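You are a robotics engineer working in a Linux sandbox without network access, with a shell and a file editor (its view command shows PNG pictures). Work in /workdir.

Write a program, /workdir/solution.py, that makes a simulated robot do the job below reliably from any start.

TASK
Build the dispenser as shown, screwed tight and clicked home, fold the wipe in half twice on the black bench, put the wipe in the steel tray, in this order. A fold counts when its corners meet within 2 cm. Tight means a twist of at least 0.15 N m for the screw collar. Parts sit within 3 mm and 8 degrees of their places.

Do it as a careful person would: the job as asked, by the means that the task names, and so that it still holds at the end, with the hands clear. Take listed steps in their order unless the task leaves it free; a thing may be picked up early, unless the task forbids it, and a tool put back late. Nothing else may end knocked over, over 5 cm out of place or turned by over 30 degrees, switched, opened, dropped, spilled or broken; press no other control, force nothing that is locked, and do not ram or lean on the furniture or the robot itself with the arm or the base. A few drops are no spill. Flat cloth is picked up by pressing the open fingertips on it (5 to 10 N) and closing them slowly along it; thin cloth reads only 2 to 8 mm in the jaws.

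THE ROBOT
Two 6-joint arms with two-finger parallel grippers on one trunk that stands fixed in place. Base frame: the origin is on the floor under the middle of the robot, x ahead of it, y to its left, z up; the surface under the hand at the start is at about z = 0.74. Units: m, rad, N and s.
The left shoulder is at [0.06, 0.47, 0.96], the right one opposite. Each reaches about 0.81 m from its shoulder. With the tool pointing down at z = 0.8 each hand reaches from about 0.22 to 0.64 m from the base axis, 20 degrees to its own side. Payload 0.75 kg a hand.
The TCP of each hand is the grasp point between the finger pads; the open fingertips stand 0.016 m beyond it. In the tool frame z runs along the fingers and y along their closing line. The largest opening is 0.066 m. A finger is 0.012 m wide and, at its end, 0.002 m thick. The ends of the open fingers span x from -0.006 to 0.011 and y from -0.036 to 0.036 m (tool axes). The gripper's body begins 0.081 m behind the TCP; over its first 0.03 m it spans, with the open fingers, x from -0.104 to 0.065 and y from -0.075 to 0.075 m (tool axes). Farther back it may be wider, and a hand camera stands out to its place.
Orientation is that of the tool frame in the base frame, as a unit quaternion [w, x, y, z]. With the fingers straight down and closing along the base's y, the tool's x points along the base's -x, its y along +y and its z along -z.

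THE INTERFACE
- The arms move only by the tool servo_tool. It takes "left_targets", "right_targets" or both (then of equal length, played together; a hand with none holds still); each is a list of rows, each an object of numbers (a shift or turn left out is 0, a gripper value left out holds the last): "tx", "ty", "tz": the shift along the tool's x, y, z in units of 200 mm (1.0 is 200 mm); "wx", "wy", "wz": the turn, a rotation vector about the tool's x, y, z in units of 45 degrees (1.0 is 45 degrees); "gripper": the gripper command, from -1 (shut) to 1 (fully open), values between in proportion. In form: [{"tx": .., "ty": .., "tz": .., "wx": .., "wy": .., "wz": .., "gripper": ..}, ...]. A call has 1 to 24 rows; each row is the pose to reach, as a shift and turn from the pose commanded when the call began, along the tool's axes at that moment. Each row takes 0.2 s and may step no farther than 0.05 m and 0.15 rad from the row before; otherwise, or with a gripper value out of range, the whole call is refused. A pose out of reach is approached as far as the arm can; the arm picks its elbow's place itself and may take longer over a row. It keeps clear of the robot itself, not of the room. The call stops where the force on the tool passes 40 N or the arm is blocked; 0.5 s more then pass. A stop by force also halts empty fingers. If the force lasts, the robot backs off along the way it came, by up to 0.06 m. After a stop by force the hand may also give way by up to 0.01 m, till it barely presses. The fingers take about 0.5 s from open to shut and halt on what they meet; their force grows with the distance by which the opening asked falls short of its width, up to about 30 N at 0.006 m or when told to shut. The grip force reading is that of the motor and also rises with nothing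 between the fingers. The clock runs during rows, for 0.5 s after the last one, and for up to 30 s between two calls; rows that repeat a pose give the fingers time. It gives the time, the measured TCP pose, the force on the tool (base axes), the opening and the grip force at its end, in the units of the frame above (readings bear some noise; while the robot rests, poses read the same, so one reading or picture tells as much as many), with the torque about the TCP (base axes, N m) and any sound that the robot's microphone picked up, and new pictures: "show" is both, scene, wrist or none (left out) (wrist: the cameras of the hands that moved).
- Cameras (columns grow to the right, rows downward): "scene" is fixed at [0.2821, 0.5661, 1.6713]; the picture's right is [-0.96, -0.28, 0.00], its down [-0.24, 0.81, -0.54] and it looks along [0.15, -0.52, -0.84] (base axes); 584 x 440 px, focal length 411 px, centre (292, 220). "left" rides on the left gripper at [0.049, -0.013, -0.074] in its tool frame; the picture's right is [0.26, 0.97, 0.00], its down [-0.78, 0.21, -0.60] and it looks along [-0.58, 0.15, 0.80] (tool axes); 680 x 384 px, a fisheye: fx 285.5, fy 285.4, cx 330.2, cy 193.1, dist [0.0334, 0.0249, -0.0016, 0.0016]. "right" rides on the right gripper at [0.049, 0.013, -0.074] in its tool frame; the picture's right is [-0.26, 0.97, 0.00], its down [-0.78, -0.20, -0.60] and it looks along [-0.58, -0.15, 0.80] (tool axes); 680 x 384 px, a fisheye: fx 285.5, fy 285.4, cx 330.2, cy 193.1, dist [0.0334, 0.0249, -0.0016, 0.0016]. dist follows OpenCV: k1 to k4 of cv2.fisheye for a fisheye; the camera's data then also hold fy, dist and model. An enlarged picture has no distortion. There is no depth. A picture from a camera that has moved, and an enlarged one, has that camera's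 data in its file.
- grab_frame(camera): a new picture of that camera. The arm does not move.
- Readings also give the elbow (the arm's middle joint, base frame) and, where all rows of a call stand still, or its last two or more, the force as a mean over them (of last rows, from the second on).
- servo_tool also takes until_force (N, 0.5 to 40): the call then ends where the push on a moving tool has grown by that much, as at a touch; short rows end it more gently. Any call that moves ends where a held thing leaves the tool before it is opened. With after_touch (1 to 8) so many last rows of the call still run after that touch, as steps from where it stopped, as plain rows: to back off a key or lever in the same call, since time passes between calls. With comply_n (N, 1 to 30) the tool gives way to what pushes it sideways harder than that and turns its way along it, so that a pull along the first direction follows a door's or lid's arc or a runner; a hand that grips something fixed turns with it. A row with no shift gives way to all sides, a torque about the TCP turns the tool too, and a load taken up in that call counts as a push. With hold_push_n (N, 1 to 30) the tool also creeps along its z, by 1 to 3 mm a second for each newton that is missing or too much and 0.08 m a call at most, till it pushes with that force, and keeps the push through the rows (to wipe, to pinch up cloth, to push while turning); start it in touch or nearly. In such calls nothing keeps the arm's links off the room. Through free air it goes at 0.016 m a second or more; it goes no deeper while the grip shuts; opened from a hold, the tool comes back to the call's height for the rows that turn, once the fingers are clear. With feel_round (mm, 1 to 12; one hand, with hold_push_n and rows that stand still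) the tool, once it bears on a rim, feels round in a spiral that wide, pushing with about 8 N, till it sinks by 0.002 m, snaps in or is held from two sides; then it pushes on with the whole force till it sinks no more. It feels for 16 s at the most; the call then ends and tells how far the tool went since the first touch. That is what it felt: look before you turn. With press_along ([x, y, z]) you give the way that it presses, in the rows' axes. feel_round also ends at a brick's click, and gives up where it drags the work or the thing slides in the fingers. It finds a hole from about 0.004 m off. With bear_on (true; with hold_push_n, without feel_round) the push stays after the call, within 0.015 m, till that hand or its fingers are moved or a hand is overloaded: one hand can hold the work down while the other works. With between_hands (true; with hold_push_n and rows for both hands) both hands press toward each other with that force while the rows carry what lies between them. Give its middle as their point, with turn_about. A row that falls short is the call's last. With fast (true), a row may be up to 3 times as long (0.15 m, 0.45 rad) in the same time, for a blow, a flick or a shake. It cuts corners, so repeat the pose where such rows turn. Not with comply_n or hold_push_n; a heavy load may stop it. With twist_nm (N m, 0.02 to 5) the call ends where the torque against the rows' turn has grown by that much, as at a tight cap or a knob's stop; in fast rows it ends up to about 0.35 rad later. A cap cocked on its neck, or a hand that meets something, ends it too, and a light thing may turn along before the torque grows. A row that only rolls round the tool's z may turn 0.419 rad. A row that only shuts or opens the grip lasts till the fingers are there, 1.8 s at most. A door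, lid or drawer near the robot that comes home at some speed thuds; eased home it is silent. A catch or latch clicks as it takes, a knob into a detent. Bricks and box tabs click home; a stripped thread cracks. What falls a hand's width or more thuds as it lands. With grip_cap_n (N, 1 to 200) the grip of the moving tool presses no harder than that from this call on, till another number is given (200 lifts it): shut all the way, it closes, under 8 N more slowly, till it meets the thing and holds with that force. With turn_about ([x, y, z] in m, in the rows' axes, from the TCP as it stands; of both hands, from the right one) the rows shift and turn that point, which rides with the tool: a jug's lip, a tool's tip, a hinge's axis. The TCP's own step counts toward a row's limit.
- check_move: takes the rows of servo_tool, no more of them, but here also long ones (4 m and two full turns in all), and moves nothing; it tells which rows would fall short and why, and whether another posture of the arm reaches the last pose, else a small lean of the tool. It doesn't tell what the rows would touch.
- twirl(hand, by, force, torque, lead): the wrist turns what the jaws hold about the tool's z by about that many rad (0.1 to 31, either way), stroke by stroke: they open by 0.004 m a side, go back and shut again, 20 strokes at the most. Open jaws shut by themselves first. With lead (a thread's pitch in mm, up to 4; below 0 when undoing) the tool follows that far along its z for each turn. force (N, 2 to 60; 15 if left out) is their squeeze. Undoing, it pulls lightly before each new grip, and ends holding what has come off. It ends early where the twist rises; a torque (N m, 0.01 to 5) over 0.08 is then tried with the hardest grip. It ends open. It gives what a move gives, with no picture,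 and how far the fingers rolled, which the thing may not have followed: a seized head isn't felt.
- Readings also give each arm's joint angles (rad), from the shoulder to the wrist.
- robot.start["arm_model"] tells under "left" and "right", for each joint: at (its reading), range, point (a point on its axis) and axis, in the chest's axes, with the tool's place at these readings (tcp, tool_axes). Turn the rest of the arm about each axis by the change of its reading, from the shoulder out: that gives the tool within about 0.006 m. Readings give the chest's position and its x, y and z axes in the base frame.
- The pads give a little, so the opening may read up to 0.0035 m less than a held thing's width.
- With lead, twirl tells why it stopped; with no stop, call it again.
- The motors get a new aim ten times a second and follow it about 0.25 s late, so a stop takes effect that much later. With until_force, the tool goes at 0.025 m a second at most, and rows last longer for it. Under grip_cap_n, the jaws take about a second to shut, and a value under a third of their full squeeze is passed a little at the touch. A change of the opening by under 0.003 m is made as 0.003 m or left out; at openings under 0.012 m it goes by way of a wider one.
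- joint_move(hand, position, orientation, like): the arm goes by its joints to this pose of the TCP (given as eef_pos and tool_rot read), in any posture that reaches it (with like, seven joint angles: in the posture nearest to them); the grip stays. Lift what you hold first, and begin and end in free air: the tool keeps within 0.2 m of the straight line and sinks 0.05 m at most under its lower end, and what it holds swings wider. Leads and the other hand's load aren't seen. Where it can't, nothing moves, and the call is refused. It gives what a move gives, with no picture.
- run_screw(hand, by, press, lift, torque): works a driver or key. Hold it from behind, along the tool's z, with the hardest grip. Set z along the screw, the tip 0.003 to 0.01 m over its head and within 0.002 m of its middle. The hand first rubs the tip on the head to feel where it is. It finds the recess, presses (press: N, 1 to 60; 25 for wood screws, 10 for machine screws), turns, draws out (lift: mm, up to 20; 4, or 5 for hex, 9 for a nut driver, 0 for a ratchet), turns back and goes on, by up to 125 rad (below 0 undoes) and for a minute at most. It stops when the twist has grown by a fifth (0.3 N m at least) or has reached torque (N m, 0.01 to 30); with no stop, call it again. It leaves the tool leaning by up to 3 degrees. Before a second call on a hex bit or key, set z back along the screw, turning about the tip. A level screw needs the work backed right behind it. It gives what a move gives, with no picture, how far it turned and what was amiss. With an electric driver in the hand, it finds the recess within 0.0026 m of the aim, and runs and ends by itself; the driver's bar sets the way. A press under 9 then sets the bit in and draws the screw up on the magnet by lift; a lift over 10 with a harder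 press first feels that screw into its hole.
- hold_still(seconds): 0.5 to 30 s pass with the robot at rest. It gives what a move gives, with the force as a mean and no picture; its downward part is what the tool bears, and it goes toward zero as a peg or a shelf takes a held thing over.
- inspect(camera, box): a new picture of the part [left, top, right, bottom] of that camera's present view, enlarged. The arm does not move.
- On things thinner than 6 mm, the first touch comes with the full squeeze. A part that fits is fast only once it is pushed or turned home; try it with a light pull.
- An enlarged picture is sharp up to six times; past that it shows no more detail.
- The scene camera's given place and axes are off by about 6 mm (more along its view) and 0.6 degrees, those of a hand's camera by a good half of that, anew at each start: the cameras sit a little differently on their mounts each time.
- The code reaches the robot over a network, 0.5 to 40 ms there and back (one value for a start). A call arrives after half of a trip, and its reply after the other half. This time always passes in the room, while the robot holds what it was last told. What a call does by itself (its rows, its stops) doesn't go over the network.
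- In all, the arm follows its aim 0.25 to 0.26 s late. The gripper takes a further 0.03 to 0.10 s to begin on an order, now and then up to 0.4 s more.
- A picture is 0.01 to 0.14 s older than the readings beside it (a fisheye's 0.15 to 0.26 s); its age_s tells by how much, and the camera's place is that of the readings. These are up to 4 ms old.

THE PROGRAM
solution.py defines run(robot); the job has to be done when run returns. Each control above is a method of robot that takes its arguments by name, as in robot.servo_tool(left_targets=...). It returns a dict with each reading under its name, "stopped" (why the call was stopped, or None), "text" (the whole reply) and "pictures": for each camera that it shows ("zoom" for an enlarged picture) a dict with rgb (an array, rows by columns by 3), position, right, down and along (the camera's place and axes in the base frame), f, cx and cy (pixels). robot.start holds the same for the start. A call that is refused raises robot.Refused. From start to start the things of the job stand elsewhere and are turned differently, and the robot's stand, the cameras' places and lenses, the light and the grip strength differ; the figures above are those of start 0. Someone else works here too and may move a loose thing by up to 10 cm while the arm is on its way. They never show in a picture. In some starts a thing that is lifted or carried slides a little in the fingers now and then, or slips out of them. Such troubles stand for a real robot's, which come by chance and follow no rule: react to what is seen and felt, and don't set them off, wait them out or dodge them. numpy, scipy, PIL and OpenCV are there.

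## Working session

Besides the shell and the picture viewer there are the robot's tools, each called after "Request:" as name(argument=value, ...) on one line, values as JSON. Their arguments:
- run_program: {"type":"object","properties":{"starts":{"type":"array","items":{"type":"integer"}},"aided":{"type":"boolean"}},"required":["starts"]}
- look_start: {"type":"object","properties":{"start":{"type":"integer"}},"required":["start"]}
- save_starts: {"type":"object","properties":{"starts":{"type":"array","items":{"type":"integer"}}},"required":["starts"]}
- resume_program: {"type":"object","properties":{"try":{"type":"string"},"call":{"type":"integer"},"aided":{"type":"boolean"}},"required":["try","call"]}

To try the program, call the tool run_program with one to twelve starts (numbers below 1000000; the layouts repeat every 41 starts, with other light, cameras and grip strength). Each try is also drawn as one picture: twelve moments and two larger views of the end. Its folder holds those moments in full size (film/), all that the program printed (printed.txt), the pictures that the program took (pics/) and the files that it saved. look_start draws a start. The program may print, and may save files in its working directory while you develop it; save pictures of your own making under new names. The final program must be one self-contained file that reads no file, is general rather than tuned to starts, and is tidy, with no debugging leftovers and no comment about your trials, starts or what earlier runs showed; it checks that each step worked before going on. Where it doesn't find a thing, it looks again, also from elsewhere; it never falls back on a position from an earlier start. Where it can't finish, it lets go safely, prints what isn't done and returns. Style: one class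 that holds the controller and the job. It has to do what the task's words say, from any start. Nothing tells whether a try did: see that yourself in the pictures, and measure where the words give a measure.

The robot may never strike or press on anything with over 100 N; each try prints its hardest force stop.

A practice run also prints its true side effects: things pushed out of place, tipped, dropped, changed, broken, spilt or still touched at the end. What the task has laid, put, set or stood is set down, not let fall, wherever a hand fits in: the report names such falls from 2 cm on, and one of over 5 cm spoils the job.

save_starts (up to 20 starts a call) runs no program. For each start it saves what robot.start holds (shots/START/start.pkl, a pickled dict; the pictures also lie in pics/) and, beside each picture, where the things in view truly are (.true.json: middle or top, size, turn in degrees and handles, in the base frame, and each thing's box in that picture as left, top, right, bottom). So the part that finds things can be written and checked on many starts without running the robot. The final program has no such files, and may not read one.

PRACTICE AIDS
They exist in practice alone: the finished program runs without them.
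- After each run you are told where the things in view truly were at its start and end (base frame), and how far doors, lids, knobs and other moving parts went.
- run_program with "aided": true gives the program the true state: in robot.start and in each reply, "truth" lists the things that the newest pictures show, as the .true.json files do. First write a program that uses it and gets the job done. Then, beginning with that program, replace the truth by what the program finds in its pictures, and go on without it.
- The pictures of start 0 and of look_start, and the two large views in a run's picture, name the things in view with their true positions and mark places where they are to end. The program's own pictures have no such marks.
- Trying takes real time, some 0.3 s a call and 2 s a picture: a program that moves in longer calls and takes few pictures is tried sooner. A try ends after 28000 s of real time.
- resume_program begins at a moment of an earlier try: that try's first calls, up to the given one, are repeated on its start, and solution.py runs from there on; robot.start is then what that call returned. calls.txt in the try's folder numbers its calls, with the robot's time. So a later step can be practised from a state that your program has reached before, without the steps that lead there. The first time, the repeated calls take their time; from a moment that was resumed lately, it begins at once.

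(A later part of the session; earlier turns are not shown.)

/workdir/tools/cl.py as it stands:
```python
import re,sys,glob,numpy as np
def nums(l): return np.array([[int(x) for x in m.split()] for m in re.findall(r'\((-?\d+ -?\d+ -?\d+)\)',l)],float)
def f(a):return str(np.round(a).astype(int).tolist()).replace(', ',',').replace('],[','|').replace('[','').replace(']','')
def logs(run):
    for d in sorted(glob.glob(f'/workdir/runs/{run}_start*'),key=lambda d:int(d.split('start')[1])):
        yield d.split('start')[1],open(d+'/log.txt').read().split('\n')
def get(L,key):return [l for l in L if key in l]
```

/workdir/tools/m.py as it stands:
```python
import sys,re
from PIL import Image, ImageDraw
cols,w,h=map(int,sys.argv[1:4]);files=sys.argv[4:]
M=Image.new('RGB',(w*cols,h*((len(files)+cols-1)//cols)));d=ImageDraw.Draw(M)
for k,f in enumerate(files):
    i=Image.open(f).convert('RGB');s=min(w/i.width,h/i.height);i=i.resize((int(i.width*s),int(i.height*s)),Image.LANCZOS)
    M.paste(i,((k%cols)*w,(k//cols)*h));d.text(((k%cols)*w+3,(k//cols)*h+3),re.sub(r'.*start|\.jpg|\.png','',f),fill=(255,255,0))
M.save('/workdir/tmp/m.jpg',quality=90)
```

```bash
cd /workdir && cat src/20_arm.py; cat dev/util.py dev/cloth_util.py dev/spy.py dev/cloth7.py; cat tmp/e1.py
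```

```text
    # ------------------------------------------------------------------ kinematics

    def describe_arm(self, name):
        """Geometry, friction estimate and calibration of one arm."""
        start = self.robot.start
        model = start['arm_model'][name]
        used = [0, 1, 3, 4, 5, 6]
        at = np.array(model['at'])[used]
        axes = np.array(model['axis'])[used]
        _, shoulder, elbow, _, wrist, _ = np.array(model['point'])[used]
        upper, fore, hand = elbow - shoulder, wrist - elbow, np.array(model['tcp']) - wrist
        arm = Record(
            name=name, shoulder=shoulder + start['chest position'], lengths=norm([upper, fore, hand]),
            crook=np.arctan2(upper[:2] @ unit((wrist - shoulder)[:2]), upper[2]) - at[1],
            signs=np.sign([axes[0, 2], 1, 1, axes[3] @ fore, 1, axes[5] @ hand]),
            limits=np.array(model['range'])[used],
            sag=np.array([0, -0.009, -0.004, 0, 0, 0]),                     # middle of each joint's dead band
            play=np.array([0.0065, 0.012, 0.009, 0.003, 0.0025, 0.0055]),   # half of its width
            unsure=False,                                                   # the robot has changed its own aim
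            errors=np.zeros(len(ARM_ERRORS)), held=None, rested=True,
            balance=self.white_balance(start['pictures'][name]['rgb']))
        self.note_readings(arm, start)
        arm.command = arm.q + arm.sag
        arm.mount = inverse(self.forward(arm, arm.q)) @ self.given_pose(start['pictures'][name])
        arm.lens = self.make_view(arm, start['pictures'][name])
        return arm

    @staticmethod
    def forward(arm, q):
        """Tool pose at these joint angles."""
        upper, fore, hand = arm.lengths
        a, b = q[1] + arm.crook, q[1] + q[2]
        waist = turn(Z * q[0])
        R = waist @ turn(Y * b) @ turn(Z * q[3]) @ turn(Y * q[4]) @ turn(Z * q[5])
        wrist = waist @ [upper * np.sin(a) + fore * np.sin(b), 0, upper * np.cos(a) + fore * np.cos(b)]
        return pose(arm.shoulder + wrist + hand * R[:, 2], R)

    @staticmethod
    def backward(arm, T):
        """Joint angles (elbow up, wrist bent down) for tool poses; the arm is stretched if they are too far."""
        upper, fore, hand = arm.lengths
        wrist = T[..., :3, 3] - hand * T[..., :3, 2] - arm.shoulder
        reach = np.minimum(norm(wrist), upper + fore - 1e-6)
        waist, zenith = azimuth(wrist), np.arctan2(norm(wrist[..., :2]), wrist[..., 2])
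        a = zenith - np.arccos((upper ** 2 + reach ** 2 - fore ** 2) / (2 * upper * reach))
        b = zenith + np.arccos((fore ** 2 + reach ** 2 - upper ** 2) / (2 * fore * reach))
        c, s = np.cos(waist), np.sin(waist)
        axes = [[c * np.cos(b), s * np.cos(b), -np.sin(b)], [-s, c, 0 * b], [c * np.sin(b), s * np.sin(b), np.cos(b)]]
        W = np.einsum('ij...,...jk->ik...', axes, T[..., :3, :3])
        return np.array([waist, a - arm.crook, b - a + arm.crook, np.arctan2(W[1, 2], W[0, 2]),
                         np.arccos(np.clip(W[2, 2], -1, 1)), np.arctan2(W[2, 1], -W[2, 0])]).T

    def tool(self, arm, q=None, errors=None):
        """Where the tool truly is at these (or the present) joint readings."""
        q = arm.q if q is None else q
        errors = arm.errors if errors is None else errors
        return shifted(self.forward(arm, q + errors[:6]), errors[6:9])

    def joints(self, arm, T):
        """The joint readings at which the tool truly has this pose."""
        return self.backward(arm, shifted(T, -arm.errors[6:9])) - arm.errors[:6]

    def strain(self, arm, T):
        """How awkward poses are for the arm: 0 is easy, 1 or more is not to be used."""
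        q = self.joints(arm, T)
        bend = q[..., 2] - arm.crook
        room = np.minimum(q - arm.limits[:, 0], arm.limits[:, 1] - q)[..., [0, 1, 3, 4, 5]].min(-1)
        return np.max([(0.85 - bend) / 0.4, (bend - 2.2) / 0.35, (0.7 - q[..., 4]) / 0.52, (0.4 - room) / 0.33], 0, initial=0)

    # ------------------------------------------------------------------ motion

    def note_readings(self, arm, reply):
        w, x, y, z = reply[arm.name + '_tool_rot']
        arm.q = self.backward(arm, pose(reply[arm.name + '_eef_pos'], Rotation.from_quat([x, y, z, w]).as_matrix()))
        arm.posture = list(reply[arm.name + '_joint angles'])
        arm.width = reply[arm.name + '_grip_width']
        arm.force = np.array(reply.get(arm.name + '_mean force', reply[arm.name + '_contact_force']))
        arm.torque = np.array(reply[arm.name + '_ft_torque'])

    def call(self, control, **arguments):
        """Use one of the robot's controls and note what it reads afterwards."""
        reply = getattr(self.robot, control)(**arguments)
        self.sounds += str(reply.get('heard') or '')
        for arm in self.arms:
            self.note_readings(arm, reply)
        return reply

    def drive(self, moves, free=True, relax=False, steady=False, **options):
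        """Play joint paths of equal length, given as (arm, joint rows, openings or None).

        Each joint is aimed past its target by its dead band; with steady, the way of the whole path counts for
        that. In free air what is left over teaches the band. With relax the aim ends in the middle of the band,
        where the joint doesn't creep.
        """
        plans, pushes = [], []
        for arm, path, openings in moves:
            way = np.vstack([arm.q, path])
            index, span = np.arange(1, len(way)), len(way) if steady else 2
            ahead = way[np.minimum(index + span, len(path))] - way[np.maximum(index - span - 1, 0)]
            push = np.clip(ahead / 0.0015, -1, 1) ** 3
            aims = way[1:] + arm.sag + arm.play * push
            plans.append((arm, np.vstack([aims, aims[-1], way[-1] + arm.sag]) if relax else aims, openings))
            pushes.append(push[-1])
        reply = self.play(plans, **options)
        for (arm, path, _), push in zip(moves, pushes):
            if free and not arm.unsure:
                miss = np.clip(path[-1] - arm.q, -0.015, 0.015) * (np.abs(push) > 0.9)
                arm.sag += miss * [0.4, 0.4, 0.4, 0.3, 0.2, 0.3]
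                arm.play = np.clip(arm.play + 0.08 * miss * push, 0.001, 0.02)
        return reply

    def play(self, plans, **options):
        """Send the motors these aims, given as (arm, joint rows, openings or None), leading in to the first."""
        jumps = [offset(self.forward(arm, arm.command), self.forward(arm, aims[0])) for arm, aims, _ in plans]
        lead = np.linspace(0, 1, int(max(max(norm(j[:3]) / 0.04, norm(j[3:]) / 0.13) for j in jumps)) + 2)[1:-1, None]
        plans = [(arm, np.vstack([arm.command + lead * (aims[0] - arm.command), aims]), openings)
                 for arm, aims, openings in plans]
        for first in range(0, len(plans[0][1]), 24):
            targets = {}
            for arm, aims, openings in plans:
                origin = inverse(self.forward(arm, arm.command))
                rows = targets[arm.name + '_targets'] = []
                for i, aim in enumerate(aims[first:first + 24], first):
                    step = origin @ self.forward(arm, aim)
                    values = np.r_[step[:3, 3] / 0.2, turn_vector(step[:3, :3]) / (np.pi / 4)]
                    rows.append(dict(zip(ROW_KEYS, values.tolist())))
                    if openings is not None:
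                        rows[-1]['gripper'] = self.grip_value(np.take(openings, i, mode='clip'))
            reply = self.call('servo_tool', **targets, **options)
            for arm, aims, _ in plans:
                arm.command, arm.rested = aims[first:first + 24][-1].copy(), False
                if reply['stopped'] or 'hold_push_n' in options or 'out of reach' in reply['text']:
                    arm.command, arm.unsure = arm.q + arm.sag, True
            if reply['stopped']:
                break
        for arm, _, _ in plans:
            self.check_grip(arm, reply)
        return reply

    @staticmethod
    def grip_value(opening):
        return float(np.clip(2 * opening / OPENING - 1, -1, 1))

    def anchor(self, arm):
        """In free air, give the motors an aim that is known again."""
        if arm.unsure:
            aim = arm.q + arm.sag
            T = self.forward(arm, aim)
            x, y, z, w = Rotation.from_matrix(T[:3, :3]).as_quat().tolist()
            self.call('joint_move', hand=arm.name, position=T[:3, 3].tolist(), orientation=[w, x, y, z], like=arm.posture)
            self.note('anchor', aim - arm.sag - arm.q)  # dev
            arm.command, arm.unsure, arm.rested = aim, False, False

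    def line(self, arm, goal, start=None, speed=0.034, rows=None):
        """Joint rows along the straight line to a pose, easing off at the end; speed is the longest step."""
        start = self.tool(arm) if start is None else start
        first, last = self.joints(arm, start), self.joints(arm, goal)

        def between(s):
            return pose(start[:3, 3] + s * (goal - start)[:3, 3], self.tool(arm, first + s * (last - first))[:3, :3])

        shares = np.linspace(0, 1, 13)
        poses = [between(s) for s in shares]
        effort = np.cumsum([0] + [max(norm((b - a)[:3, 3]) / speed, angle_between(a, b) / 0.105, 1e-6)
                                  for a, b in zip(poses, poses[1:])])
        steps = self.eased(rows or effort[-1]) * effort[-1]
        return np.array([self.joints(arm, between(s)) for s in np.interp(steps, effort, shares)])

    @staticmethod
    def eased(length):
        """Fractions of a way that is so many full steps long, with short first and last steps."""
        steps = np.r_[0.6, np.ones(max(0, int(np.ceil(length - 1.4)))), 0.6, 0.2]
        return np.cumsum(steps) / steps.sum()

    def move(self, arm, goal, opening=None, speed=0.034, **options):
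        return self.drive([(arm, self.line(arm, goal, speed=speed), opening)], **options)

    def nudge(self, arm, point, shift):
        """Shift a point of the tool a little by three joints alone; friction keeps the others just where they are."""
        here, joints = self.tool(arm), np.eye(6)[[1, 3, 4]]
        effect = np.array([offset(here, self.tool(arm, arm.q + 1e-3 * joint), point)[:3] for joint in joints]) * 1e3
        change = np.linalg.solve(effect @ effect.T + 4e-4 * np.eye(3), effect @ shift) @ joints
        shares = np.linspace(0, 1, int(norm(shift) / 0.003) + 2)[1:]
        return self.drive([(arm, arm.q + np.outer(shares, change), None)], free=False, relax=True, steady=True)

    @staticmethod
    def slant(arm, point):
        """The way that a point goes, for each unit of depth, when the shoulder alone lowers it."""
        lever = point - arm.shoulder
        return heading(azimuth(lever)) * lever[2] / norm(lever[:2]) - Z

    def settle(self, arm, goal, point, tolerance):
        """Bring a point of the tool, which is near its place, right there."""
        slant = self.slant(arm, apply(goal, point))
        for _ in range(7):
            miss = offset(self.tool(arm), goal, point)[:3]
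            aside = miss + slant * miss[2]
            self.note('settle', aside[:2], miss[2] * 1000)  # dev
            if norm(aside) < tolerance and abs(miss[2]) < 0.0018:
                break
            if norm(aside) < 0.0035:
                self.nudge(arm, point, miss if abs(miss[2]) > 0.0012 else aside)
            else:
                self.move(arm, goal, speed=0.015, relax=True)

    def jaws(self, arm, opening, **options):
        """Open or shut the jaws where the hand stands."""
        rows = [{'gripper': self.grip_value(opening)}] * 2
        return self.call('servo_tool', **{arm.name + '_targets': rows}, **options)

    def loading(self, arm, point, force=0.0, twist=0.0):
        """How far to aim each joint ahead for a point of the tool to bear straight down and to twist clockwise."""
        here = self.tool(arm)
        effect = np.array([offset(here, self.tool(arm, arm.q - nudge), point) for nudge in 1e-4 * np.eye(6)]) * 1e4
        return (force * effect[:, 2] + twist * effect[:, 5]) / STIFFNESS

    def press(self, arm, point, force, twist=0.0):
        """Load what the tool touches or holds."""
        shares = np.r_[np.linspace(0, 1, int(force / 3) + 2)[1:], 1]
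        path = arm.q + np.outer(shares, self.loading(arm, point, force, twist))
        return self.drive([(arm, path, None)], free=False, steady=True)

    def ease(self, arm):
        """Let the arm stand without pushing."""
        return self.drive([(arm, [arm.q], None)], free=False)
import pickle,time,traceback
np.set_printoptions(precision=4,suppress=True,linewidth=200)
NAMES=dict(bottle='dispenser bottle',pump='dispenser pump',sleeve='travel lock sleeve',collar='screw collar',dish='pump dish',cover='dust cover',wipe='wipe',tray='steel tray',stand='pump stand')
KNOWN=('clock','left_','right_','chest','stops so far','left joints allow','right joints allow')
class Dev(DispenserJob):
    n=0;calls=0;clock=0;snaps=True
    def __init__(self,robot):
        DispenserJob.__init__(self,robot);self.scene0={k:v for k,v in robot.start['pictures']['scene'].items() if k!='rgb'}
    def call(self,control,**a):
        r=DispenserJob.call(self,control,**a);self.clock=r['clock'];self.calls+=1
        x=[l for l in r['text'].split('\n') if l and not l.startswith(KNOWN)]
        if x:self.note('  !!',control,' | '.join(x))
        return r
    def look(self,*a,**k):
        self.calls+=1;return DispenserJob.look(self,*a,**k)
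    def note(self,*w):
        def f(x):
            if isinstance(x,np.ndarray) and x.dtype.kind=='f':return str(np.round(x*1000,1) if abs(x).max()<0.3 else np.round(x,3))
            if isinstance(x,float):return '%.4f'%x
            if isinstance(x,(tuple,list)):return '('+' '.join(map(f,x))+')'
            return str(x)
        open('log.txt','a').write('%d %.0fs '%(self.calls,self.clock)+' '.join(map(f,w))+'\n')
    def trace(self,tag,view,form,fit,guess,others=()):
        self.note(tag,'sup %.2f n %d'%(fit.support,fit.count),offset(guess,fit.pose,form.middle),'at',apply(fit.pose,form.middle),'#%d'%self.n)
        im=view.rgb[...,::-1].clip(0,255).astype(np.uint8).copy();e=self.edges(view,form,fit.pose,others)
        for p in self.project(view,apply(fit.pose,e.points)):cv2.circle(im,tuple(np.round(p*16).astype(int).tolist()),22,(255,0,255),-1,cv2.LINE_AA,4)
        cv2.imwrite('t%02d_%s.jpg'%(self.n,tag.replace(' ','_')),im)
        pickle.dump(dict(view={**vars(view),'arm':view.arm.name,'smooth':None,'rgb':cv2.imencode('.jpg',view.rgb.clip(0,255).astype(np.uint8),[1,96])[1]},errors=view.arm.errors.copy(),guess=guess,fit=vars(fit),others=[([k for k in FORMS if FORMS[k] is f][0],T) for f,T in others]),open('t%02d.pkl'%self.n,'wb'));self.n+=1
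    def snap(self,tag,c,size):
        sc=self.scene0;C=self.given_pose(sc);self.calls+=1
        d=apply(inverse(C),c);u=np.clip(sc['cx']+sc['f']*d[0]/d[2],20,564);v=np.clip(sc['cy']+sc['f']*d[1]/d[2],20,420);h=size/d[2]*sc['f']
        r=self.robot.inspect(camera='scene',box=[float(x) for x in(max(0,u-h*1.33),max(0,v-h),min(584,u+h*1.33),min(440,v+h))])
        cv2.imwrite('t%02d_%s.jpg'%(self.n,tag),r['pictures']['zoom']['rgb'][...,::-1]);self.n+=1
        return {k:t for t in r.get('truth',[]) for k in NAMES if NAMES[k]==t['name']}
    def probe(self,name,tag):
        if tag=='slipped':
            T=self.snap(name+'_'+tag,self.tool(self.left)[:3,3],0.15);self.note('TRUTH slipped',self.tool(self.left)[:3,3],T.get(name));return
        if name in('bottle','pump') and tag!='done':return
        T=self.snap(name+'_'+tag,self.places['nest'].pose[:3,3]+Z*0.085,0.075)
        if 'bottle' in T:
            b=np.array(T['bottle']['centre']);self.note('TRUTH',name,tag,'bottle',b,T['bottle']['tilt'],T['bottle']['yaw'],*[(k,np.array(T[k]['centre'])-b,T[k]['tilt'],T[k]['yaw']) for k in STEPS if k in T and k in('pump',name) and k!='bottle' and norm((T[k]['centre']-b)[:2])<0.03],'#%d'%(self.n-1))
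    def save(self,tag):
        keep={k:v for k,v in vars(self).items() if k!='robot'}
        class P(pickle.Pickler):
            def persistent_id(s,o):
                if isinstance(o,Record):
                    for k in FORMS:
                        if FORMS[k] is o:return k
        P(open('state_%s.pkl'%tag,'wb')).dump(keep);self.note('SAVED',tag)
    @classmethod
    def load(cls,robot,data):
        import io
        class U(pickle.Unpickler):
            def persistent_load(s,k):return FORMS[k]
        j=cls.__new__(cls);vars(j).update(U(io.BytesIO(data)).load());j.robot=robot;return j
class Cloth(Dev):
    def shot(self,tag,c=None,size=0.2):
        c=self.wc if c is None else c
        w=self.snap(tag,np.array(c),size).get('wipe')
        if w:self.wc=np.array(w['centre']);self.own=np.array(w['own_corners']);self.note('WIPE',tag,(self.own*1000-[0,0,740]).round().astype(int).tolist(),w['top_z'],w['lies_open'],{k:v for k,v in w.items() if k not in('name','centre','corners','top_z','own_corners','lies_open','box')},'#%d'%(self.n-1))
        return self.own
    def hand(self,arm,tag):
        self.calls+=1;u=self.project(self.imagine(arm,self.tool(arm)),apply(self.tool(arm),TIP))
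        r=self.robot.inspect(camera=arm.name,box=[float(x) for x in(u[0]-150,max(0,u[1]-125),u[0]+150,min(384,u[1]+100))])
        cv2.imwrite('t%02d_%s.jpg'%(self.n,tag),r['pictures']['zoom']['rgb'][...,::-1]);self.n+=1
        for w in r.get('truth',[]):
            if w['name']=='wipe':self.wc=np.array(w['centre']);self.own=np.array(w['own_corners']);self.note('WIPE',tag,(self.own*1000-[0,0,740]).round().astype(int).tolist(),w['top_z'],w['lies_open'],'#%d'%(self.n-1))
    def mm(self,p):return ((np.array(p)-self.gauge)*1000-[0,0,740]).round().astype(int).tolist()
    def begin(self):
        w=[t for t in self.robot.start['truth'] if t['name']=='wipe'][0];self.wc=np.array(w['centre']);own=self.own=np.array(w['own_corners'])
        c=CACHE.get(tuple(np.round(self.scene0['position'],3).tolist()))
        if c:
            self.layout=c['start']
            for arm,v in zip(self.arms,c['arms']):arm.errors,arm.sag,arm.play=map(np.array,v);arm.unsure=True
            for k,T in c['places'].items():self.set_place(k,np.array(T),FORMS[k.split()[0]])
            self.park(self.right);self.park(self.left)
        else:self.layout=-1;self.survey();self.save('survey')
        self.wipe=np.array([self.places[f'corner {i}'].pose[:3,3] for i in range(4)]);self.wipe[:,2]=BENCH
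        self.gauge=(self.wipe.mean(0)-own.mean(0))*[1,1,0];self.note('GAUGE',self.gauge)
    def probe(self,name,tag,arms=()):
        if name!='wipe':return Dev.probe(self,name,tag)
        self.note('TIPS',tag,self.mm([apply(self.tool(a),TIP) for a in self.arms]),'WIDTH',*[round(a.width*1000,1) and '%.1f'%(a.width*1000) for a in self.arms])
        if tag in('set','shut'):return
        for a in arms:self.hand(a,tag)
        if not arms or tag=='down':self.shot(tag,self.wc,0.17)
    def show_cloth(self,tag,views,centre,reach,cell,points):
        counts=np.full(2,4*int(reach/cell/2));origin=centre[:2]-(counts-1)*cell/2
        m=np.zeros(counts,np.uint8);m[tuple(np.round((points[:,:2]-origin)/cell).astype(int).T)]=1
        ims=[]
        for v in views:
            im,w=self.chart(v,origin,cell,counts,BENCH+0.003);im=(im*np.where(w>0,1,0.4)[...,None]).clip(0,255).astype(np.uint8)[...,::-1].copy()
            cv2.drawContours(im,cv2.findContours(m,cv2.RETR_LIST,cv2.CHAIN_APPROX_NONE)[0],-1,(0,0,255),1);ims.append(im[::-1,::-1])
        cv2.imwrite('t%02d_%s.jpg'%(self.n,tag),np.hstack(ims))
        pickle.dump(dict(views=[{**vars(v),'arm':v.arm.name,'smooth':None,'rgb':cv2.imencode('.jpg',(v.rgb/v.arm.balance).round().clip(0,255).astype(np.uint8),[1,96])[1]} for v in views],centre=centre,reach=reach,cell=cell),open('t%02d.pkl'%self.n,'wb'));self.n+=1
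def run(robot):
    j=Cloth(robot)
    try:main(j,robot)
    except Exception:j.note(traceback.format_exc());print(traceback.format_exc()[-200:])
class Spy:
    def __init__(s,robot,job):s.r=robot;s.j=job;s.start=robot.start;s.Refused=robot.Refused
    def __getattr__(s,name):
        def f(**a):
            r=getattr(s.r,name)(**a)
            for w in r.get('truth',None) or []:
                if w['name']=='wipe' and r.get('pictures'):s.j.own=np.array(w['own_corners']);s.j.wc=np.array(w['centre']);s.j.hull=np.array(w['corners'])
            return r
        return f
def rel(j,C,P):return (apply(inverse(C),np.array(P))*1000).round().astype(int).tolist()
def seen(j,route,miss):
    c=j.own+j.gauge;d=(c-route.target[:3,3]);low=d[(d[:,2]<0.02)&(norm(d)<0.1)]
    t=(low.mean(0)*[1,1,0]) if len(low) else None
    R=route.target[:3,:3]
    j.note('SEEN',route.arm.name,'vision',None if miss is None else (miss@R)[:2],'truth',*[(x@R) for x in low])
    return miss if miss is not None and (t is None or norm(miss-t)<0.012) else t if t is not None else np.zeros(3)
Cloth.seen=seen
old_probe=Cloth.probe
def probe(j,name,tag,arms=()):
    old_probe(j,name,tag,arms)
    if name=='wipe' and tag not in('shut',):
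        for r in j.routes:
            C=r.source if tag in('set','held') else r.target;tip=apply(j.tool(r.arm),TIP);c=j.own+j.gauge
            near=[p for p in c if norm(p-tip)<0.09 or norm(p-C[:3,3])<0.09]
            j.note('AT',j.phase,tag,r.arm.name[0],'tip',rel(j,C,tip),'corners',*[rel(j,C,p) for p in near],'w','%.1f'%(r.arm.width*1000))
Cloth.probe=probe
def gaps(j,tag):
    j.shot(tag,j.wc,0.17);c=j.own;j.note('GAPS',tag,[round(1000*norm((c[a]-c[b]))) for a in range(4) for b in range(a)])
LIST=[0,3,5,9,18,7,8,10,12,4,15,2]
def variant(k):
    F,S=FIRST_FOLD,SECOND_FOLD
    F.slack=(0.014,0.024)[k%2];S.slack=(0.014,0.024)[k%2]
    sw=(1.4,0.6)[(k//2)%2];a=(0.6,0.6,0.3)[k//4];h=(0.022,0.035,0.022)[k//4]
    S.lean=(0.6,0.6,0) if k<8 else (0.45,0.45,0)
    S.lay=[(0.2,0.014,0.115,0.2*sw,-0.6*a,0.7,2)]
    S.close=[(0.13,0.014,0.12,0.5*sw,0,0.7,1),(0.08,0.014,0.095,0.75*sw,a/2,0.7,1),(0.04,0.014,0.055,0.9*sw,0.8*a,0.6,1),(0.012+h/2,0.014,h,sw,a,0.6,3)]
HANG=Record(gap=np.inf,facing=(1,1,0),opening=OPENING,bite=(0.016,0.016,0),slide=(0.01,0.01,0),lean=(0,0,0),care=2,slack=0.016,
    lay=[(0.145,0.145,0.22,0,0,0,1)],close=[(0.1,0.1,0.135,0,0,0,1),(0.016,0.016,0.016,0,0,0,2)])
def hang(j):
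    C=j.corner(j.wipe,0,1);outline=apply(j.places['tray'].pose,square(0,72))
    r=min([j.plan_route(j.right,C,j.corner(outline,i,i-int(np.sign(np.linalg.det(C)))),HANG,300) for i in range(4)],key=lambda r:r.cost+0.1*getattr(r,'turn',0)**2)
    routes=j.routes=[r];j.pinch(routes);up=j.displaced(r.stance,r.source[:3,:3]@[0.07,0.07,0.19]);j.carry([[r.stance],[up]],0.02);r.stance=up
    j.follow(routes,HANG.lay,0.025);j.probe('wipe','mid');j.follow(routes,HANG.close);j.probe('wipe','down');j.release(routes)
def main(j,robot):
    L,R=j.arms;j.robot=Spy(robot,j);j.begin();k=LIST.index(j.layout);variant(k);j.map_room()
    j.phase=1;p=j.plan_first_fold(j.wipe);j.note('PLAN',p.cost);j.fold(p)
    j.phase=2;j.find_wipe();gaps(j,'fold1');j.note('OUTLINE',j.mm(j.wipe),'hull',(j.hull*1000).round().astype(int).tolist())
    p=j.plan_second_fold(j.wipe,500);j.note('PLAN',p.cost);j.fold(p)
    j.phase=3;j.find_wipe();gaps(j,'fold2');j.note('OUTLINE',j.mm(j.wipe),'hull',(j.hull*1000).round().astype(int).tolist())
    if k%3==2:hang(j)
    else:p=j.plan_laying(j.wipe,300);j.note('PLAN',p.cost);j.lay_in_tray(p)
    j.park(R);gaps(j,'tray')
import sys,re;sys.path.insert(0,'tools')
from cl import *
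run,ph=sys.argv[1:3];LIST=[0,3,5,9,18,7,8,10,12,4,15,2]
D=dict(logs(run))
for s in LIST:
    if str(s) not in D:continue
    L=D[str(s)];print('== start',s,'k',LIST.index(s),[l.split('GAPS')[1] for l in get(L,'GAPS')][int(ph)-1:int(ph)])
    for h in 'lr':
        o=[]
        for l in get(L,f'AT {ph} '):
            w=l.split()
            if w[5]==h and w[4] in sys.argv[3:]:o.append(w[4]+' '+f(nums(l))+(' w'+w[-1] if w[4] in('held','down') else ''))
        if o:print('  ',h,'  '.join(o))
```

```bash
cd /workdir && python tmp/e1.py 025 1 set held crease mid down open laid
```

```text
== start 0 k 0 [' fold1 (293 298 5 7 298 303)']
   l set 13,13,3|2,1,1  held 22,18,32|14,8,35 w1.8  crease 149,20,120|153,10,129|-11,10,1  mid 76,14,76|81,0,78|1,0,1  down 7,17,11|-1,7,13|3,0,1 w1.4  open 8,16,11|-1,5,4|4,0,1  laid -1,11,52|-1,5,4|4,0,1
   r set 10,9,3|0,2,1  held 16,12,35|10,9,33 w2.2  crease 149,8,123|150,2,118|-11,-9,1  mid 80,9,89|81,3,86|-1,1,1  down 9,12,13|1,8,11|-4,1,1 w2.2  open 8,13,12|1,10,10|-4,1,1  laid 8,8,58|-4,5,3|-4,0,1
== start 3 k 1 [' fold1 (285 298 13 5 290 303)']
   l set 11,10,1|-1,0,1  held 16,14,32|9,8,31 w2.2  crease 149,17,120|154,9,122|4,11,1  mid 76,15,77|81,5,75|3,0,1  down 5,18,6|-1,10,1|6,1,1 w2.2  open 5,12,6|4,6,1|6,1,1  laid -5,12,54|4,6,1|6,1,1
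   r set 11,12,-1|1,0,1  held 17,17,29|8,9,31 w2.2  crease 149,11,125|153,0,124|-13,-9,1  mid 81,10,89|84,-2,91|-5,1,1  down 9,13,12|-1,5,14|-6,1,1 w1.8  open 7,13,12|-9,14,1|-6,1,1  laid 8,10,57|-9,14,1|-6,1,1
== start 5 k 2 [' fold1 (278 295 18 9 285 302)']
   l set 11,12,0|2,0,1  held 27,10,32|24,5,36 w1.8  crease 150,13,123|152,7,128|16,21,1  mid 77,10,79|78,3,83|5,1,1  down 5,13,7|2,8,11|3,-1,1 w1.8  open 4,13,7|3,6,7|3,-1,1  laid 1,12,56|3,6,7|3,-1,1
   r set 11,11,-1|-1,2,1  held 17,18,27|12,14,28 w1.8  crease 150,11,125|151,4,124|12,-19,1  mid 81,10,89|81,4,89|-8,0,1  down 7,13,13|-1,8,14|-5,2,1 w1.8  open 7,12,13|-1,19,2|-5,2,1  laid 9,9,57|-1,19,2|-5,2,1
== start 9 k 3 [' fold1 (286 294 8 16 295 303)']
   l set 13,12,1|0,2,1  held 20,16,34|12,8,33 w2.3  crease 151,16,122|158,2,122|-2,10,1  mid 78,17,78|85,5,76|1,1,1  down 5,18,6|-2,9,2|4,1,1 w2.3  open 3,13,6|-4,8,1|4,1,1  laid -2,12,55|-11,9,1|4,1,1
   r set 11,10,4|1,-1,1  held 9,19,34|1,9,30 w1.5  crease 149,12,126|154,1,120|-9,-10,1  mid 80,10,90|84,-2,85|-3,0,1  down 9,13,12|0,5,8|0,0,1 w1.5  open 8,12,11|-2,7,1|0,0,1  laid 9,8,56|-2,7,1|0,0,1
== start 18 k 4 [' fold1 (295 298 4 5 299 302)']
   l set 11,12,2|1,0,1  held 20,14,34|13,6,32 w1.7  crease 147,18,121|155,9,121|9,8,1  mid 77,17,78|82,5,74|1,0,1  down 5,18,5|-1,10,0|5,-1,1 w1.7  open 4,13,5|4,1,1|6,-1,1  laid -2,14,54|1,3,1|5,-1,1
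   r set 11,11,3|0,0,1  held 14,18,34|11,12,23 w1.7  crease 149,11,124|150,14,110|-12,-7,1  mid 82,10,88|84,12,74|-4,1,1  down 9,13,13|11,7,1|-1,3,1 w1.7  open 8,14,12|5,10,4|0,2,1  laid 10,9,57|-1,6,1|0,2,1
== start 7 k 5 [' fold1 (287 293 6 13 296 302)']
   l set 12,10,2|0,0,1  held 18,18,34|8,9,33 w1.9  crease 149,21,121|153,9,128|-5,6,1  mid 77,18,76|82,3,78|1,-1,1  down 7,20,11|-1,9,12|3,0,1 w1.5  open 6,21,11|-5,10,5|3,0,1  laid -2,10,52|-5,10,5|3,0,1
   r set 11,10,0|1,1,1  held 13,17,31|4,9,32 w2.3  crease 150,11,127|154,1,124|-11,-5,1  mid 81,10,90|86,0,90|-2,1,1  down 10,12,13|-1,4,13|-3,1,1 w1.9  open 9,11,13|-4,6,1|-3,1,1  laid 8,9,59|-4,6,1|-3,1,1
== start 8 k 6 [' fold1 (280 298 20 10 286 304)']
   l set 11,11,2|-1,0,1  held 18,19,36|6,11,34 w2.2  crease 150,24,121|162,17,115|0,3,1  mid 78,23,78|86,15,68|4,-1,1  down 8,22,11|4,14,1|-3,-2,1 w2.2  open 6,11,10|3,9,1|-4,-3,1  laid 1,12,55|4,4,2|-4,-3,1
   r set 11,11,-1|2,-2,1  held 18,20,32|11,15,33 w1.9  crease 149,11,125|150,8,122|-15,-3,1  mid 81,11,90|84,7,88|-3,2,1  down 10,14,14|5,9,11|1,2,1 w1.9  open 8,14,13|16,19,1|2,3,1  laid 9,9,57|13,19,2|1,2,1
== start 10 k 7 [' fold1 (295 302 9 7 296 303)']
   l set 11,10,3|1,0,1  held 25,18,33|16,8,32 w1.9  crease 148,18,121|157,8,122|11,-4,1  mid 78,16,78|86,3,74|0,-1,1  down 5,17,5|-3,7,0|4,-1,1 w1.7  open 2,13,5|-4,-1,3|4,-1,1  laid -2,13,54|-4,-1,3|4,-1,1
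   r set 11,13,-2|1,1,1  held 18,23,29|11,17,31 w1.9  crease 148,11,124|150,3,123|-8,5,1  mid 81,11,89|84,5,90|-2,2,1  down 8,14,12|1,10,13|-1,2,1 w1.9  open 6,14,12|-6,10,3|-1,2,1  laid 7,10,57|-7,9,3|-1,2,1
== start 12 k 8 [' fold1 (273 300 29 23 256 283)']
   l set 12,9,2|-1,0,1  held 24,13,29|22,12,27 w1.6  crease 149,19,124|-29,50,1|149,17,122  mid 82,26,86|-1,25,1|79,24,85  down 8,30,13|-6,28,1|6,31,12 w1.5  open 10,10,12|-17,28,1|17,33,23  laid 37,17,42|-18,27,1|-9,43,16
   r set 9,13,4|1,0,1  held 28,24,32|16,14,28 w2.3  crease 149,12,127|59,1,1|149,2,118  mid 76,14,90|0,25,1|75,4,80  down 5,14,15|-1,24,1|-4,4,8 w2.4  open 6,10,14|-1,24,1|-3,4,4  laid 7,9,59|-1,24,1|-1,-5,4
== start 4 k 9 [' fold1 (295 298 3 6 300 302)']
   l set 11,10,2|0,2,1  held 16,16,32|6,6,31 w2.2  crease 150,16,119|158,4,119|11,-3,1  mid 76,15,77|81,2,72|0,0,1  down 6,14,11|-1,6,4|3,1,1 w2.0  open 5,15,11|-1,6,1|3,1,1  laid 0,13,53|-1,6,1|3,1,1
   r set 11,11,-2|2,-2,1  held 16,17,29|8,8,31 w1.8  crease 150,10,123|152,0,123|-9,4,1  mid 81,10,88|83,-1,90|0,1,1  down 10,12,11|2,2,13|-3,0,1 w1.5  open 9,12,10|-1,2,2|-3,0,1  laid 9,10,55|-1,2,2|-3,0,1
== start 15 k 10 [' fold1 (292 297 5 7 298 303)']
   l set 11,11,1|3,-1,1  held 22,17,33|18,11,32 w2.2  crease 149,12,121|153,6,122|11,7,1  mid 78,13,80|82,5,80|4,0,1  down 6,15,8|3,9,7|4,-1,1 w1.9  open 5,11,8|5,5,4|4,-1,1  laid -4,11,57|5,5,4|4,-1,1
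   r set 11,13,1|0,2,1  held 19,15,34|10,6,33 w2.2  crease 150,10,125|155,-3,122|-1,-6,1  mid 80,9,89|85,-2,88|-5,1,1  down 8,12,13|-1,5,11|-2,2,1 w1.9  open 7,13,13|0,6,4|-2,2,1  laid 8,8,57|-1,6,2|-2,2,1
== start 2 k 11 [' fold1 (282 301 25 8 283 302)']
   l set 12,10,2|-1,1,1  held 23,16,33|13,9,36 w1.6  crease 149,15,123|146,7,131|8,14,1  mid 77,13,77|75,2,82|1,1,1  down 4,14,6|-7,6,9|3,1,1 w1.6  open 3,12,6|-2,1,7|3,1,1  laid -6,12,54|-2,1,7|3,1,1
   r set 9,10,-1|0,-1,1  held 16,20,31|12,14,32 w1.6  crease 150,10,126|153,4,127|-8,-13,1  mid 80,10,89|82,3,91|-1,1,1  down 9,12,15|7,7,16|0,1,1 w1.0  open 9,13,14|17,19,1|0,1,1  laid 9,11,59|17,19,1|0,1,1
```

```bash
cd /workdir && python tmp/e1.py 025 2 set held crease mid down open laid
```

```text
== start 0 k 0 [' fold2 (31 21 14 13 36 29)']
   l set 8,12,7|4,1,3|-1,1,1  held 17,16,33|7,4,37|9,4,35 w2.2  crease 194,0,109|-37,-5,2|210,-9,111|208,-9,107|-42,1,1  mid 83,9,95|11,-5,1|96,3,103|96,3,99|6,2,1  down 24,17,30|2,-5,2|23,20,46|26,19,44|-3,5,1 w2.2  open 25,17,30|3,-4,3|16,10,42|21,18,49|-3,6,1  laid 9,-4,61|4,-6,1|-19,-24,9|-6,-22,11|-3,6,1
   r set 12,10,6  held 23,10,43 w2.9  crease 203,37,115  mid 82,31,95  down 25,38,21 w3.6  open 25,18,20  laid 37,6,60
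== start 3 k 1 [' fold2 (34 42 64 6 36 39)']
   l set 11,10,3|14,1,1|1,5,1  held 15,13,30|12,12,39|5,8,29 w1.8  crease 198,-4,110|-22,7,1|201,-8,117|206,-10,106|-25,9,1  mid 78,8,98|11,1,1|77,6,106|84,17,105|8,3,1  down 17,14,27|-1,-2,1|13,11,34|23,20,36|-3,3,0 w2.2  open 16,14,28|-7,1,1|-14,3,31|18,8,28|-8,6,1  laid 8,-3,61|-9,2,1|-41,-1,6|12,17,33|-8,8,1
   r set 12,9,2  held 26,18,38 w2.2  crease 203,34,117  mid 83,30,94  down 26,30,20 w2.2  open 24,21,20  laid 46,5,54
== start 5 k 2 [' fold2 (29 28 5 15 24 24)']
   l set 11,9,2|20,6,2|3,3,1  held 18,10,31|23,15,28|14,5,30 w2.2  crease 198,-8,110|-37,5,7|192,-2,109|202,-10,108|-42,5,1  mid 77,5,95|12,4,7|73,10,91|83,2,94|7,3,1  down 21,10,22|8,18,3|21,15,16|26,10,26|7,3,1 w2.0  open 20,12,22|9,17,5|-5,9,25|22,11,33|7,3,1  laid 8,-3,61|9,17,3|-13,6,15|-9,5,19|7,3,1
   r set 11,10,3  held 25,12,36 w2.2  crease 201,31,117  mid 82,21,94  down 27,16,22 w2.2  open 25,16,22  laid 46,9,58
== start 9 k 3 [' fold2 (55 45 14 21 50 37)']
   l set 9,10,4|8,1,1|0,4,1  held 22,17,33|17,17,37|12,14,32 w2.3  crease 198,0,111|-29,-6,1|203,-2,113|209,-6,109|-32,9,1  mid 77,9,98|11,-2,1|82,6,102|85,5,97|6,13,1  down 21,13,25|6,-6,1|18,12,30|25,12,30|-2,14,1 w1.9  open 21,13,25|4,-3,1|-41,11,27|-29,20,26|-3,18,1  laid 3,-2,59|2,1,1|-50,12,19|-38,18,15|-5,22,1
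   r set 11,10,8  held 17,17,43 w1.9  crease 204,35,115  mid 83,25,94  down 26,22,21 w1.9  open 25,21,22  laid 46,5,56
== start 18 k 4 [' fold2 (47 26 50 16 45 26)']
   l set 9,10,3|5,3,1|2,4,1  held 17,15,34|14,13,32|10,10,31 w1.7  crease 196,-3,113|-36,3,1|199,-4,110|204,-7,109|-41,13,1  mid 77,7,97|2,2,1|79,6,95|85,4,97|-3,11,1  down 26,13,40|-1,0,2|28,14,41|28,14,47|-3,11,1 w1.3  open 26,13,39|0,-4,4|-38,7,30|6,11,24|-3,11,1  laid 15,-5,75|1,-5,3|-43,5,17|6,8,25|-3,11,1
   r set 12,9,6  held 23,20,43 w2.0  crease 204,39,116  mid 84,32,94  down 36,30,31 w2.0  open 35,23,32  laid 52,10,67
== start 7 k 5 [' fold2 (50 32 29 33 49 20)']
   l set 9,10,5|6,1,1|1,3,1  held 18,12,29|11,8,31|11,7,31 w1.9  crease 197,-4,107|-27,-27,1|205,-8,107|207,-10,107|-38,-3,1  mid 77,7,95|6,-15,1|84,3,96|86,2,96|-6,9,1  down 24,12,37|9,-22,1|24,14,45|25,15,47|-8,6,1 w1.9  open 22,13,36|8,-23,1|-41,-23,12|13,12,46|-8,6,1  laid 14,-5,74|9,-24,1|-40,-27,9|-20,-8,4|-8,6,0
   r set 11,9,4  held 21,14,38 w2.3  crease 201,27,116  mid 83,22,93  down 33,24,31 w2.3  open 33,23,31  laid 51,9,69
== start 8 k 6 [' fold2 (30 34 8 15 23 24)']
   l set 10,9,0|20,15,2|2,5,1  held 17,11,28|30,22,36|10,7,29 w2.2  crease 198,-6,110|-35,-2,2|186,3,122|204,-10,109|-39,-10,1  mid 78,6,98|3,10,2|69,17,108|83,0,96|-1,1,1  down 28,11,37|5,14,2|12,17,32|33,7,44|-3,2,1 w2.2  open 27,11,37|5,14,2|-15,4,20|-14,-4,21|-3,2,1  laid 11,-7,71|5,14,2|-15,4,20|-14,-4,21|-3,2,1
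   r set 10,8,0  held 23,16,35 w2.2  crease 201,24,116  mid 82,18,96  down 32,17,35 w2.2  open 31,16,35  laid 52,8,69
== start 10 k 7 [' fold2 (40 25 17 15 47 33)']
   l set 10,13,6|8,-4,3|2,3,1  held 18,15,34|13,9,33|10,7,35 w2.6  crease 198,-2,110|-28,-15,4|205,-8,108|207,-11,109|-28,-5,1  mid 78,6,94|4,2,4|84,2,96|86,0,98|4,11,1  down 27,11,37|0,-2,11|29,8,42|30,6,46|0,10,1 w2.4  open 27,11,37|-2,-4,3|-37,-4,25|41,18,34|0,10,1  laid 11,-8,69|-2,-4,1|-39,-11,10|-23,-8,11|0,10,1
   r set 12,9,3  held 27,19,39 w2.4  crease 202,39,117  mid 83,27,96  down 32,21,35 w2.4  open 31,21,34  laid 52,11,71
== start 12 k 8 [' fold2 (178 153 95 35 146 118)']
   l set 12,11,3  held 25,16,33|52,85,1 w8.4  set 25,16,33|52,85,1  held 25,16,33|52,83,1 w8.4  set 25,16,33|52,83,1  held 25,16,33|53,82,1 w8.4  crease 201,15,113|220,36,46  mid 80,14,97|99,30,31  down 22,13,25|60,27,8 w8.6  open 22,14,25|58,24,11  laid 17,1,66|48,16,14
   r set 9,8,5|24,25,1|-3,19,4  held 19,11,40|35,40,1|-9,25,1 w0.3  set 8,7,5|40,35,1|-5,20,1  held 16,11,40|40,37,1|-5,23,1 w0.0  set 7,8,5|39,35,1|-6,20,1  held 17,10,41|39,35,1|-2,14,1 w0.8  crease 202,16,116|-45,2,1|-27,32,7  mid 81,14,95|-8,-14,1|9,16,7  down 26,12,17|-8,-16,1|9,15,7 w0.8  open 25,12,17|-8,-16,1|9,15,7  laid 40,-1,57|-8,-16,1|9,15,7
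== start 4 k 9 [' fold2 (41 34 31 8 34 34)']
   l set 10,11,4|3,4,2|1,2,1  held 18,13,34|8,6,37|9,5,33 w2.0  crease 197,-2,113|-16,-2,1|206,-12,115|206,-11,110|-21,3,1  mid 79,7,97|13,2,1|91,0,102|93,2,96|7,6,1  down 19,14,26|8,6,1|21,12,41|25,17,37|-3,5,0 w2.0  open 19,15,26|5,14,2|-28,6,24|1,0,35|-4,14,1  laid 13,-4,64|4,14,2|-31,6,18|-4,-3,30|-4,15,1
   r set 12,11,2  held 26,21,37 w2.0  crease 202,34,118  mid 84,29,95  down 27,32,21 w2.0  open 25,13,20  laid 48,-1,50
== start 15 k 10 [' fold2 (29 55 29 18 24 53)']
   l set 9,10,4|7,1,2|2,1,1  held 19,16,33|15,10,29|13,7,29 w1.9  crease 197,0,111|-18,-13,1|202,-7,106|204,-10,106|-29,5,1  mid 80,9,98|7,-6,1|88,7,95|90,5,96|-4,12,1  down 21,13,24|-3,-10,3|28,11,27|29,9,29|-5,7,1 w1.5  open 22,11,21|-2,-12,3|19,10,8|45,12,13|-5,7,1  laid 12,-2,62|-2,-11,3|17,9,8|45,11,13|-5,7,1
   r set 11,9,4  held 25,14,40 w2.2  crease 203,26,117  mid 84,19,88  down 26,15,22 w2.2  open 26,15,21  laid 42,5,58
== start 2 k 11 [' fold2 (27 70 80 6 24 68)']
   l set 10,10,5|21,18,1|2,3,1  held 20,15,34|28,28,42|13,5,34 w2.1  crease 198,1,112|-31,-4,6|186,12,115|207,-9,113|-32,2,1  mid 78,9,97|2,0,6|64,16,95|88,1,100|2,5,1  down 21,14,26|0,-2,1|11,20,16|27,7,34|0,4,1 w2.2  open 21,14,25|0,-2,2|2,24,27|27,8,36|0,4,1  laid 13,-3,63|0,-2,1|-14,16,16|65,17,11|0,4,1
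   r set 11,10,2  held 23,17,37 w2.0  crease 201,31,118  mid 84,24,95  down 26,21,21 w1.8  open 25,20,21  laid 44,4,58
```

```bash
cd /workdir && ls runs/025_start0 | head -80 | tr '\n' ' '; F=""; for s in 0 3 5 9 18 7 8 10 12 4 15 2; do F="$F $(ls runs/025_start$s/*fold2.jpg)"; done; python tools/m.py 4 440 330 $F
```

```text
calls.txt film film.png log.txt pics printed.txt solution.py t00.pkl t00_corner.jpg t01.pkl t01_corner.jpg t02_held.jpg t03_held.jpg t04_crease.jpg t05.pkl t05_corner.jpg t06.pkl t06_corner.jpg t07_mid.jpg t08.pkl t08_corner.jpg t09.pkl t09_corner.jpg t10_down.jpg t11_down.jpg t12_down.jpg t13_open.jpg t14_laid.jpg t15_laid.jpg t16.pkl t16_wipe.jpg t17_fold1.jpg t18.pkl t18_corner.jpg t19.pkl t19_corner.jpg t20_held.jpg t21_held.jpg t22_crease.jpg t23.pkl t23_corner.jpg t24.pkl t24_corner.jpg t25_mid.jpg t26.pkl t26_corner.jpg t27.pkl t27_corner.jpg t28_down.jpg t29_down.jpg t30_down.jpg t31_open.jpg t32_laid.jpg t33_laid.jpg t34.pkl t34_wipe.jpg t35_fold2.jpg t36_held.jpg t37_mid.jpg t38_down.jpg t39_open.jpg t40_laid.jpg t41_tray.jpg 
```

View /workdir/tmp/m.jpg

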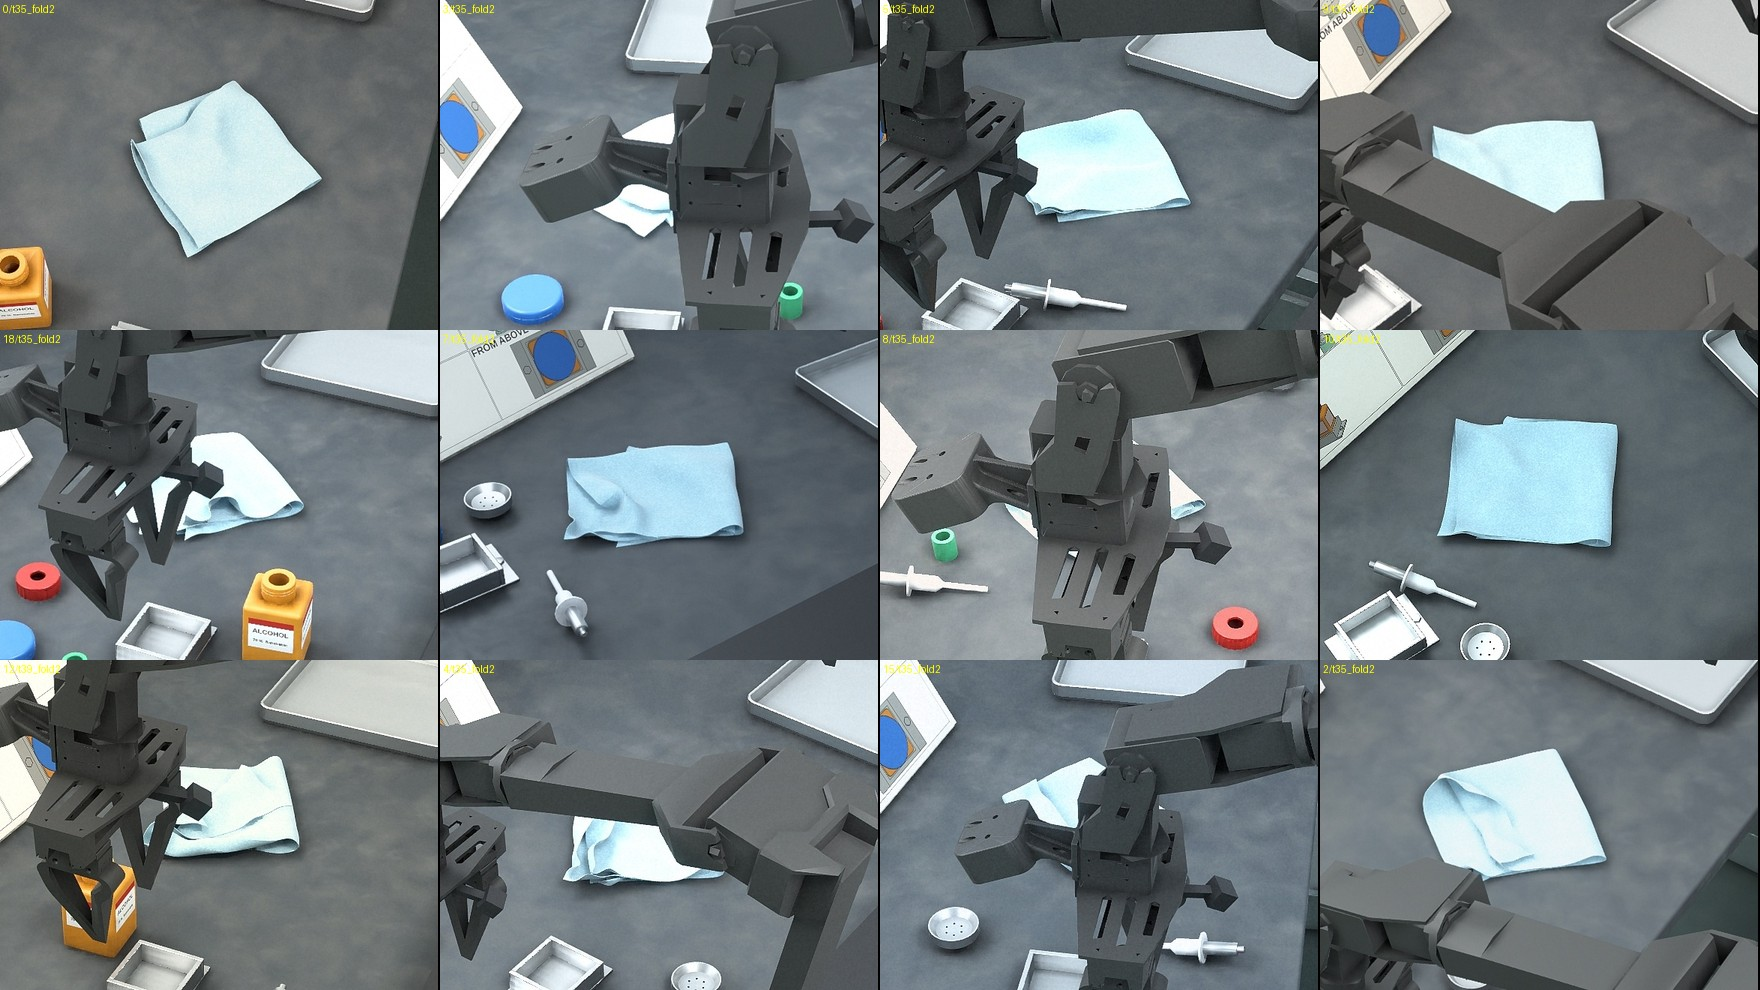

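```bash
cd /workdir && F=""; for s in 0 5 9 10; do F="$F $(ls runs/025_start$s/t25_mid.jpg runs/025_start$s/t29_down.jpg runs/025_start$s/t30_down.jpg runs/025_start$s/t31_open.jpg  runs/025_start$s/t32_laid.jpg)"; done; python tools/m.py 5 400 300 $F
```

```text
(no output)
```

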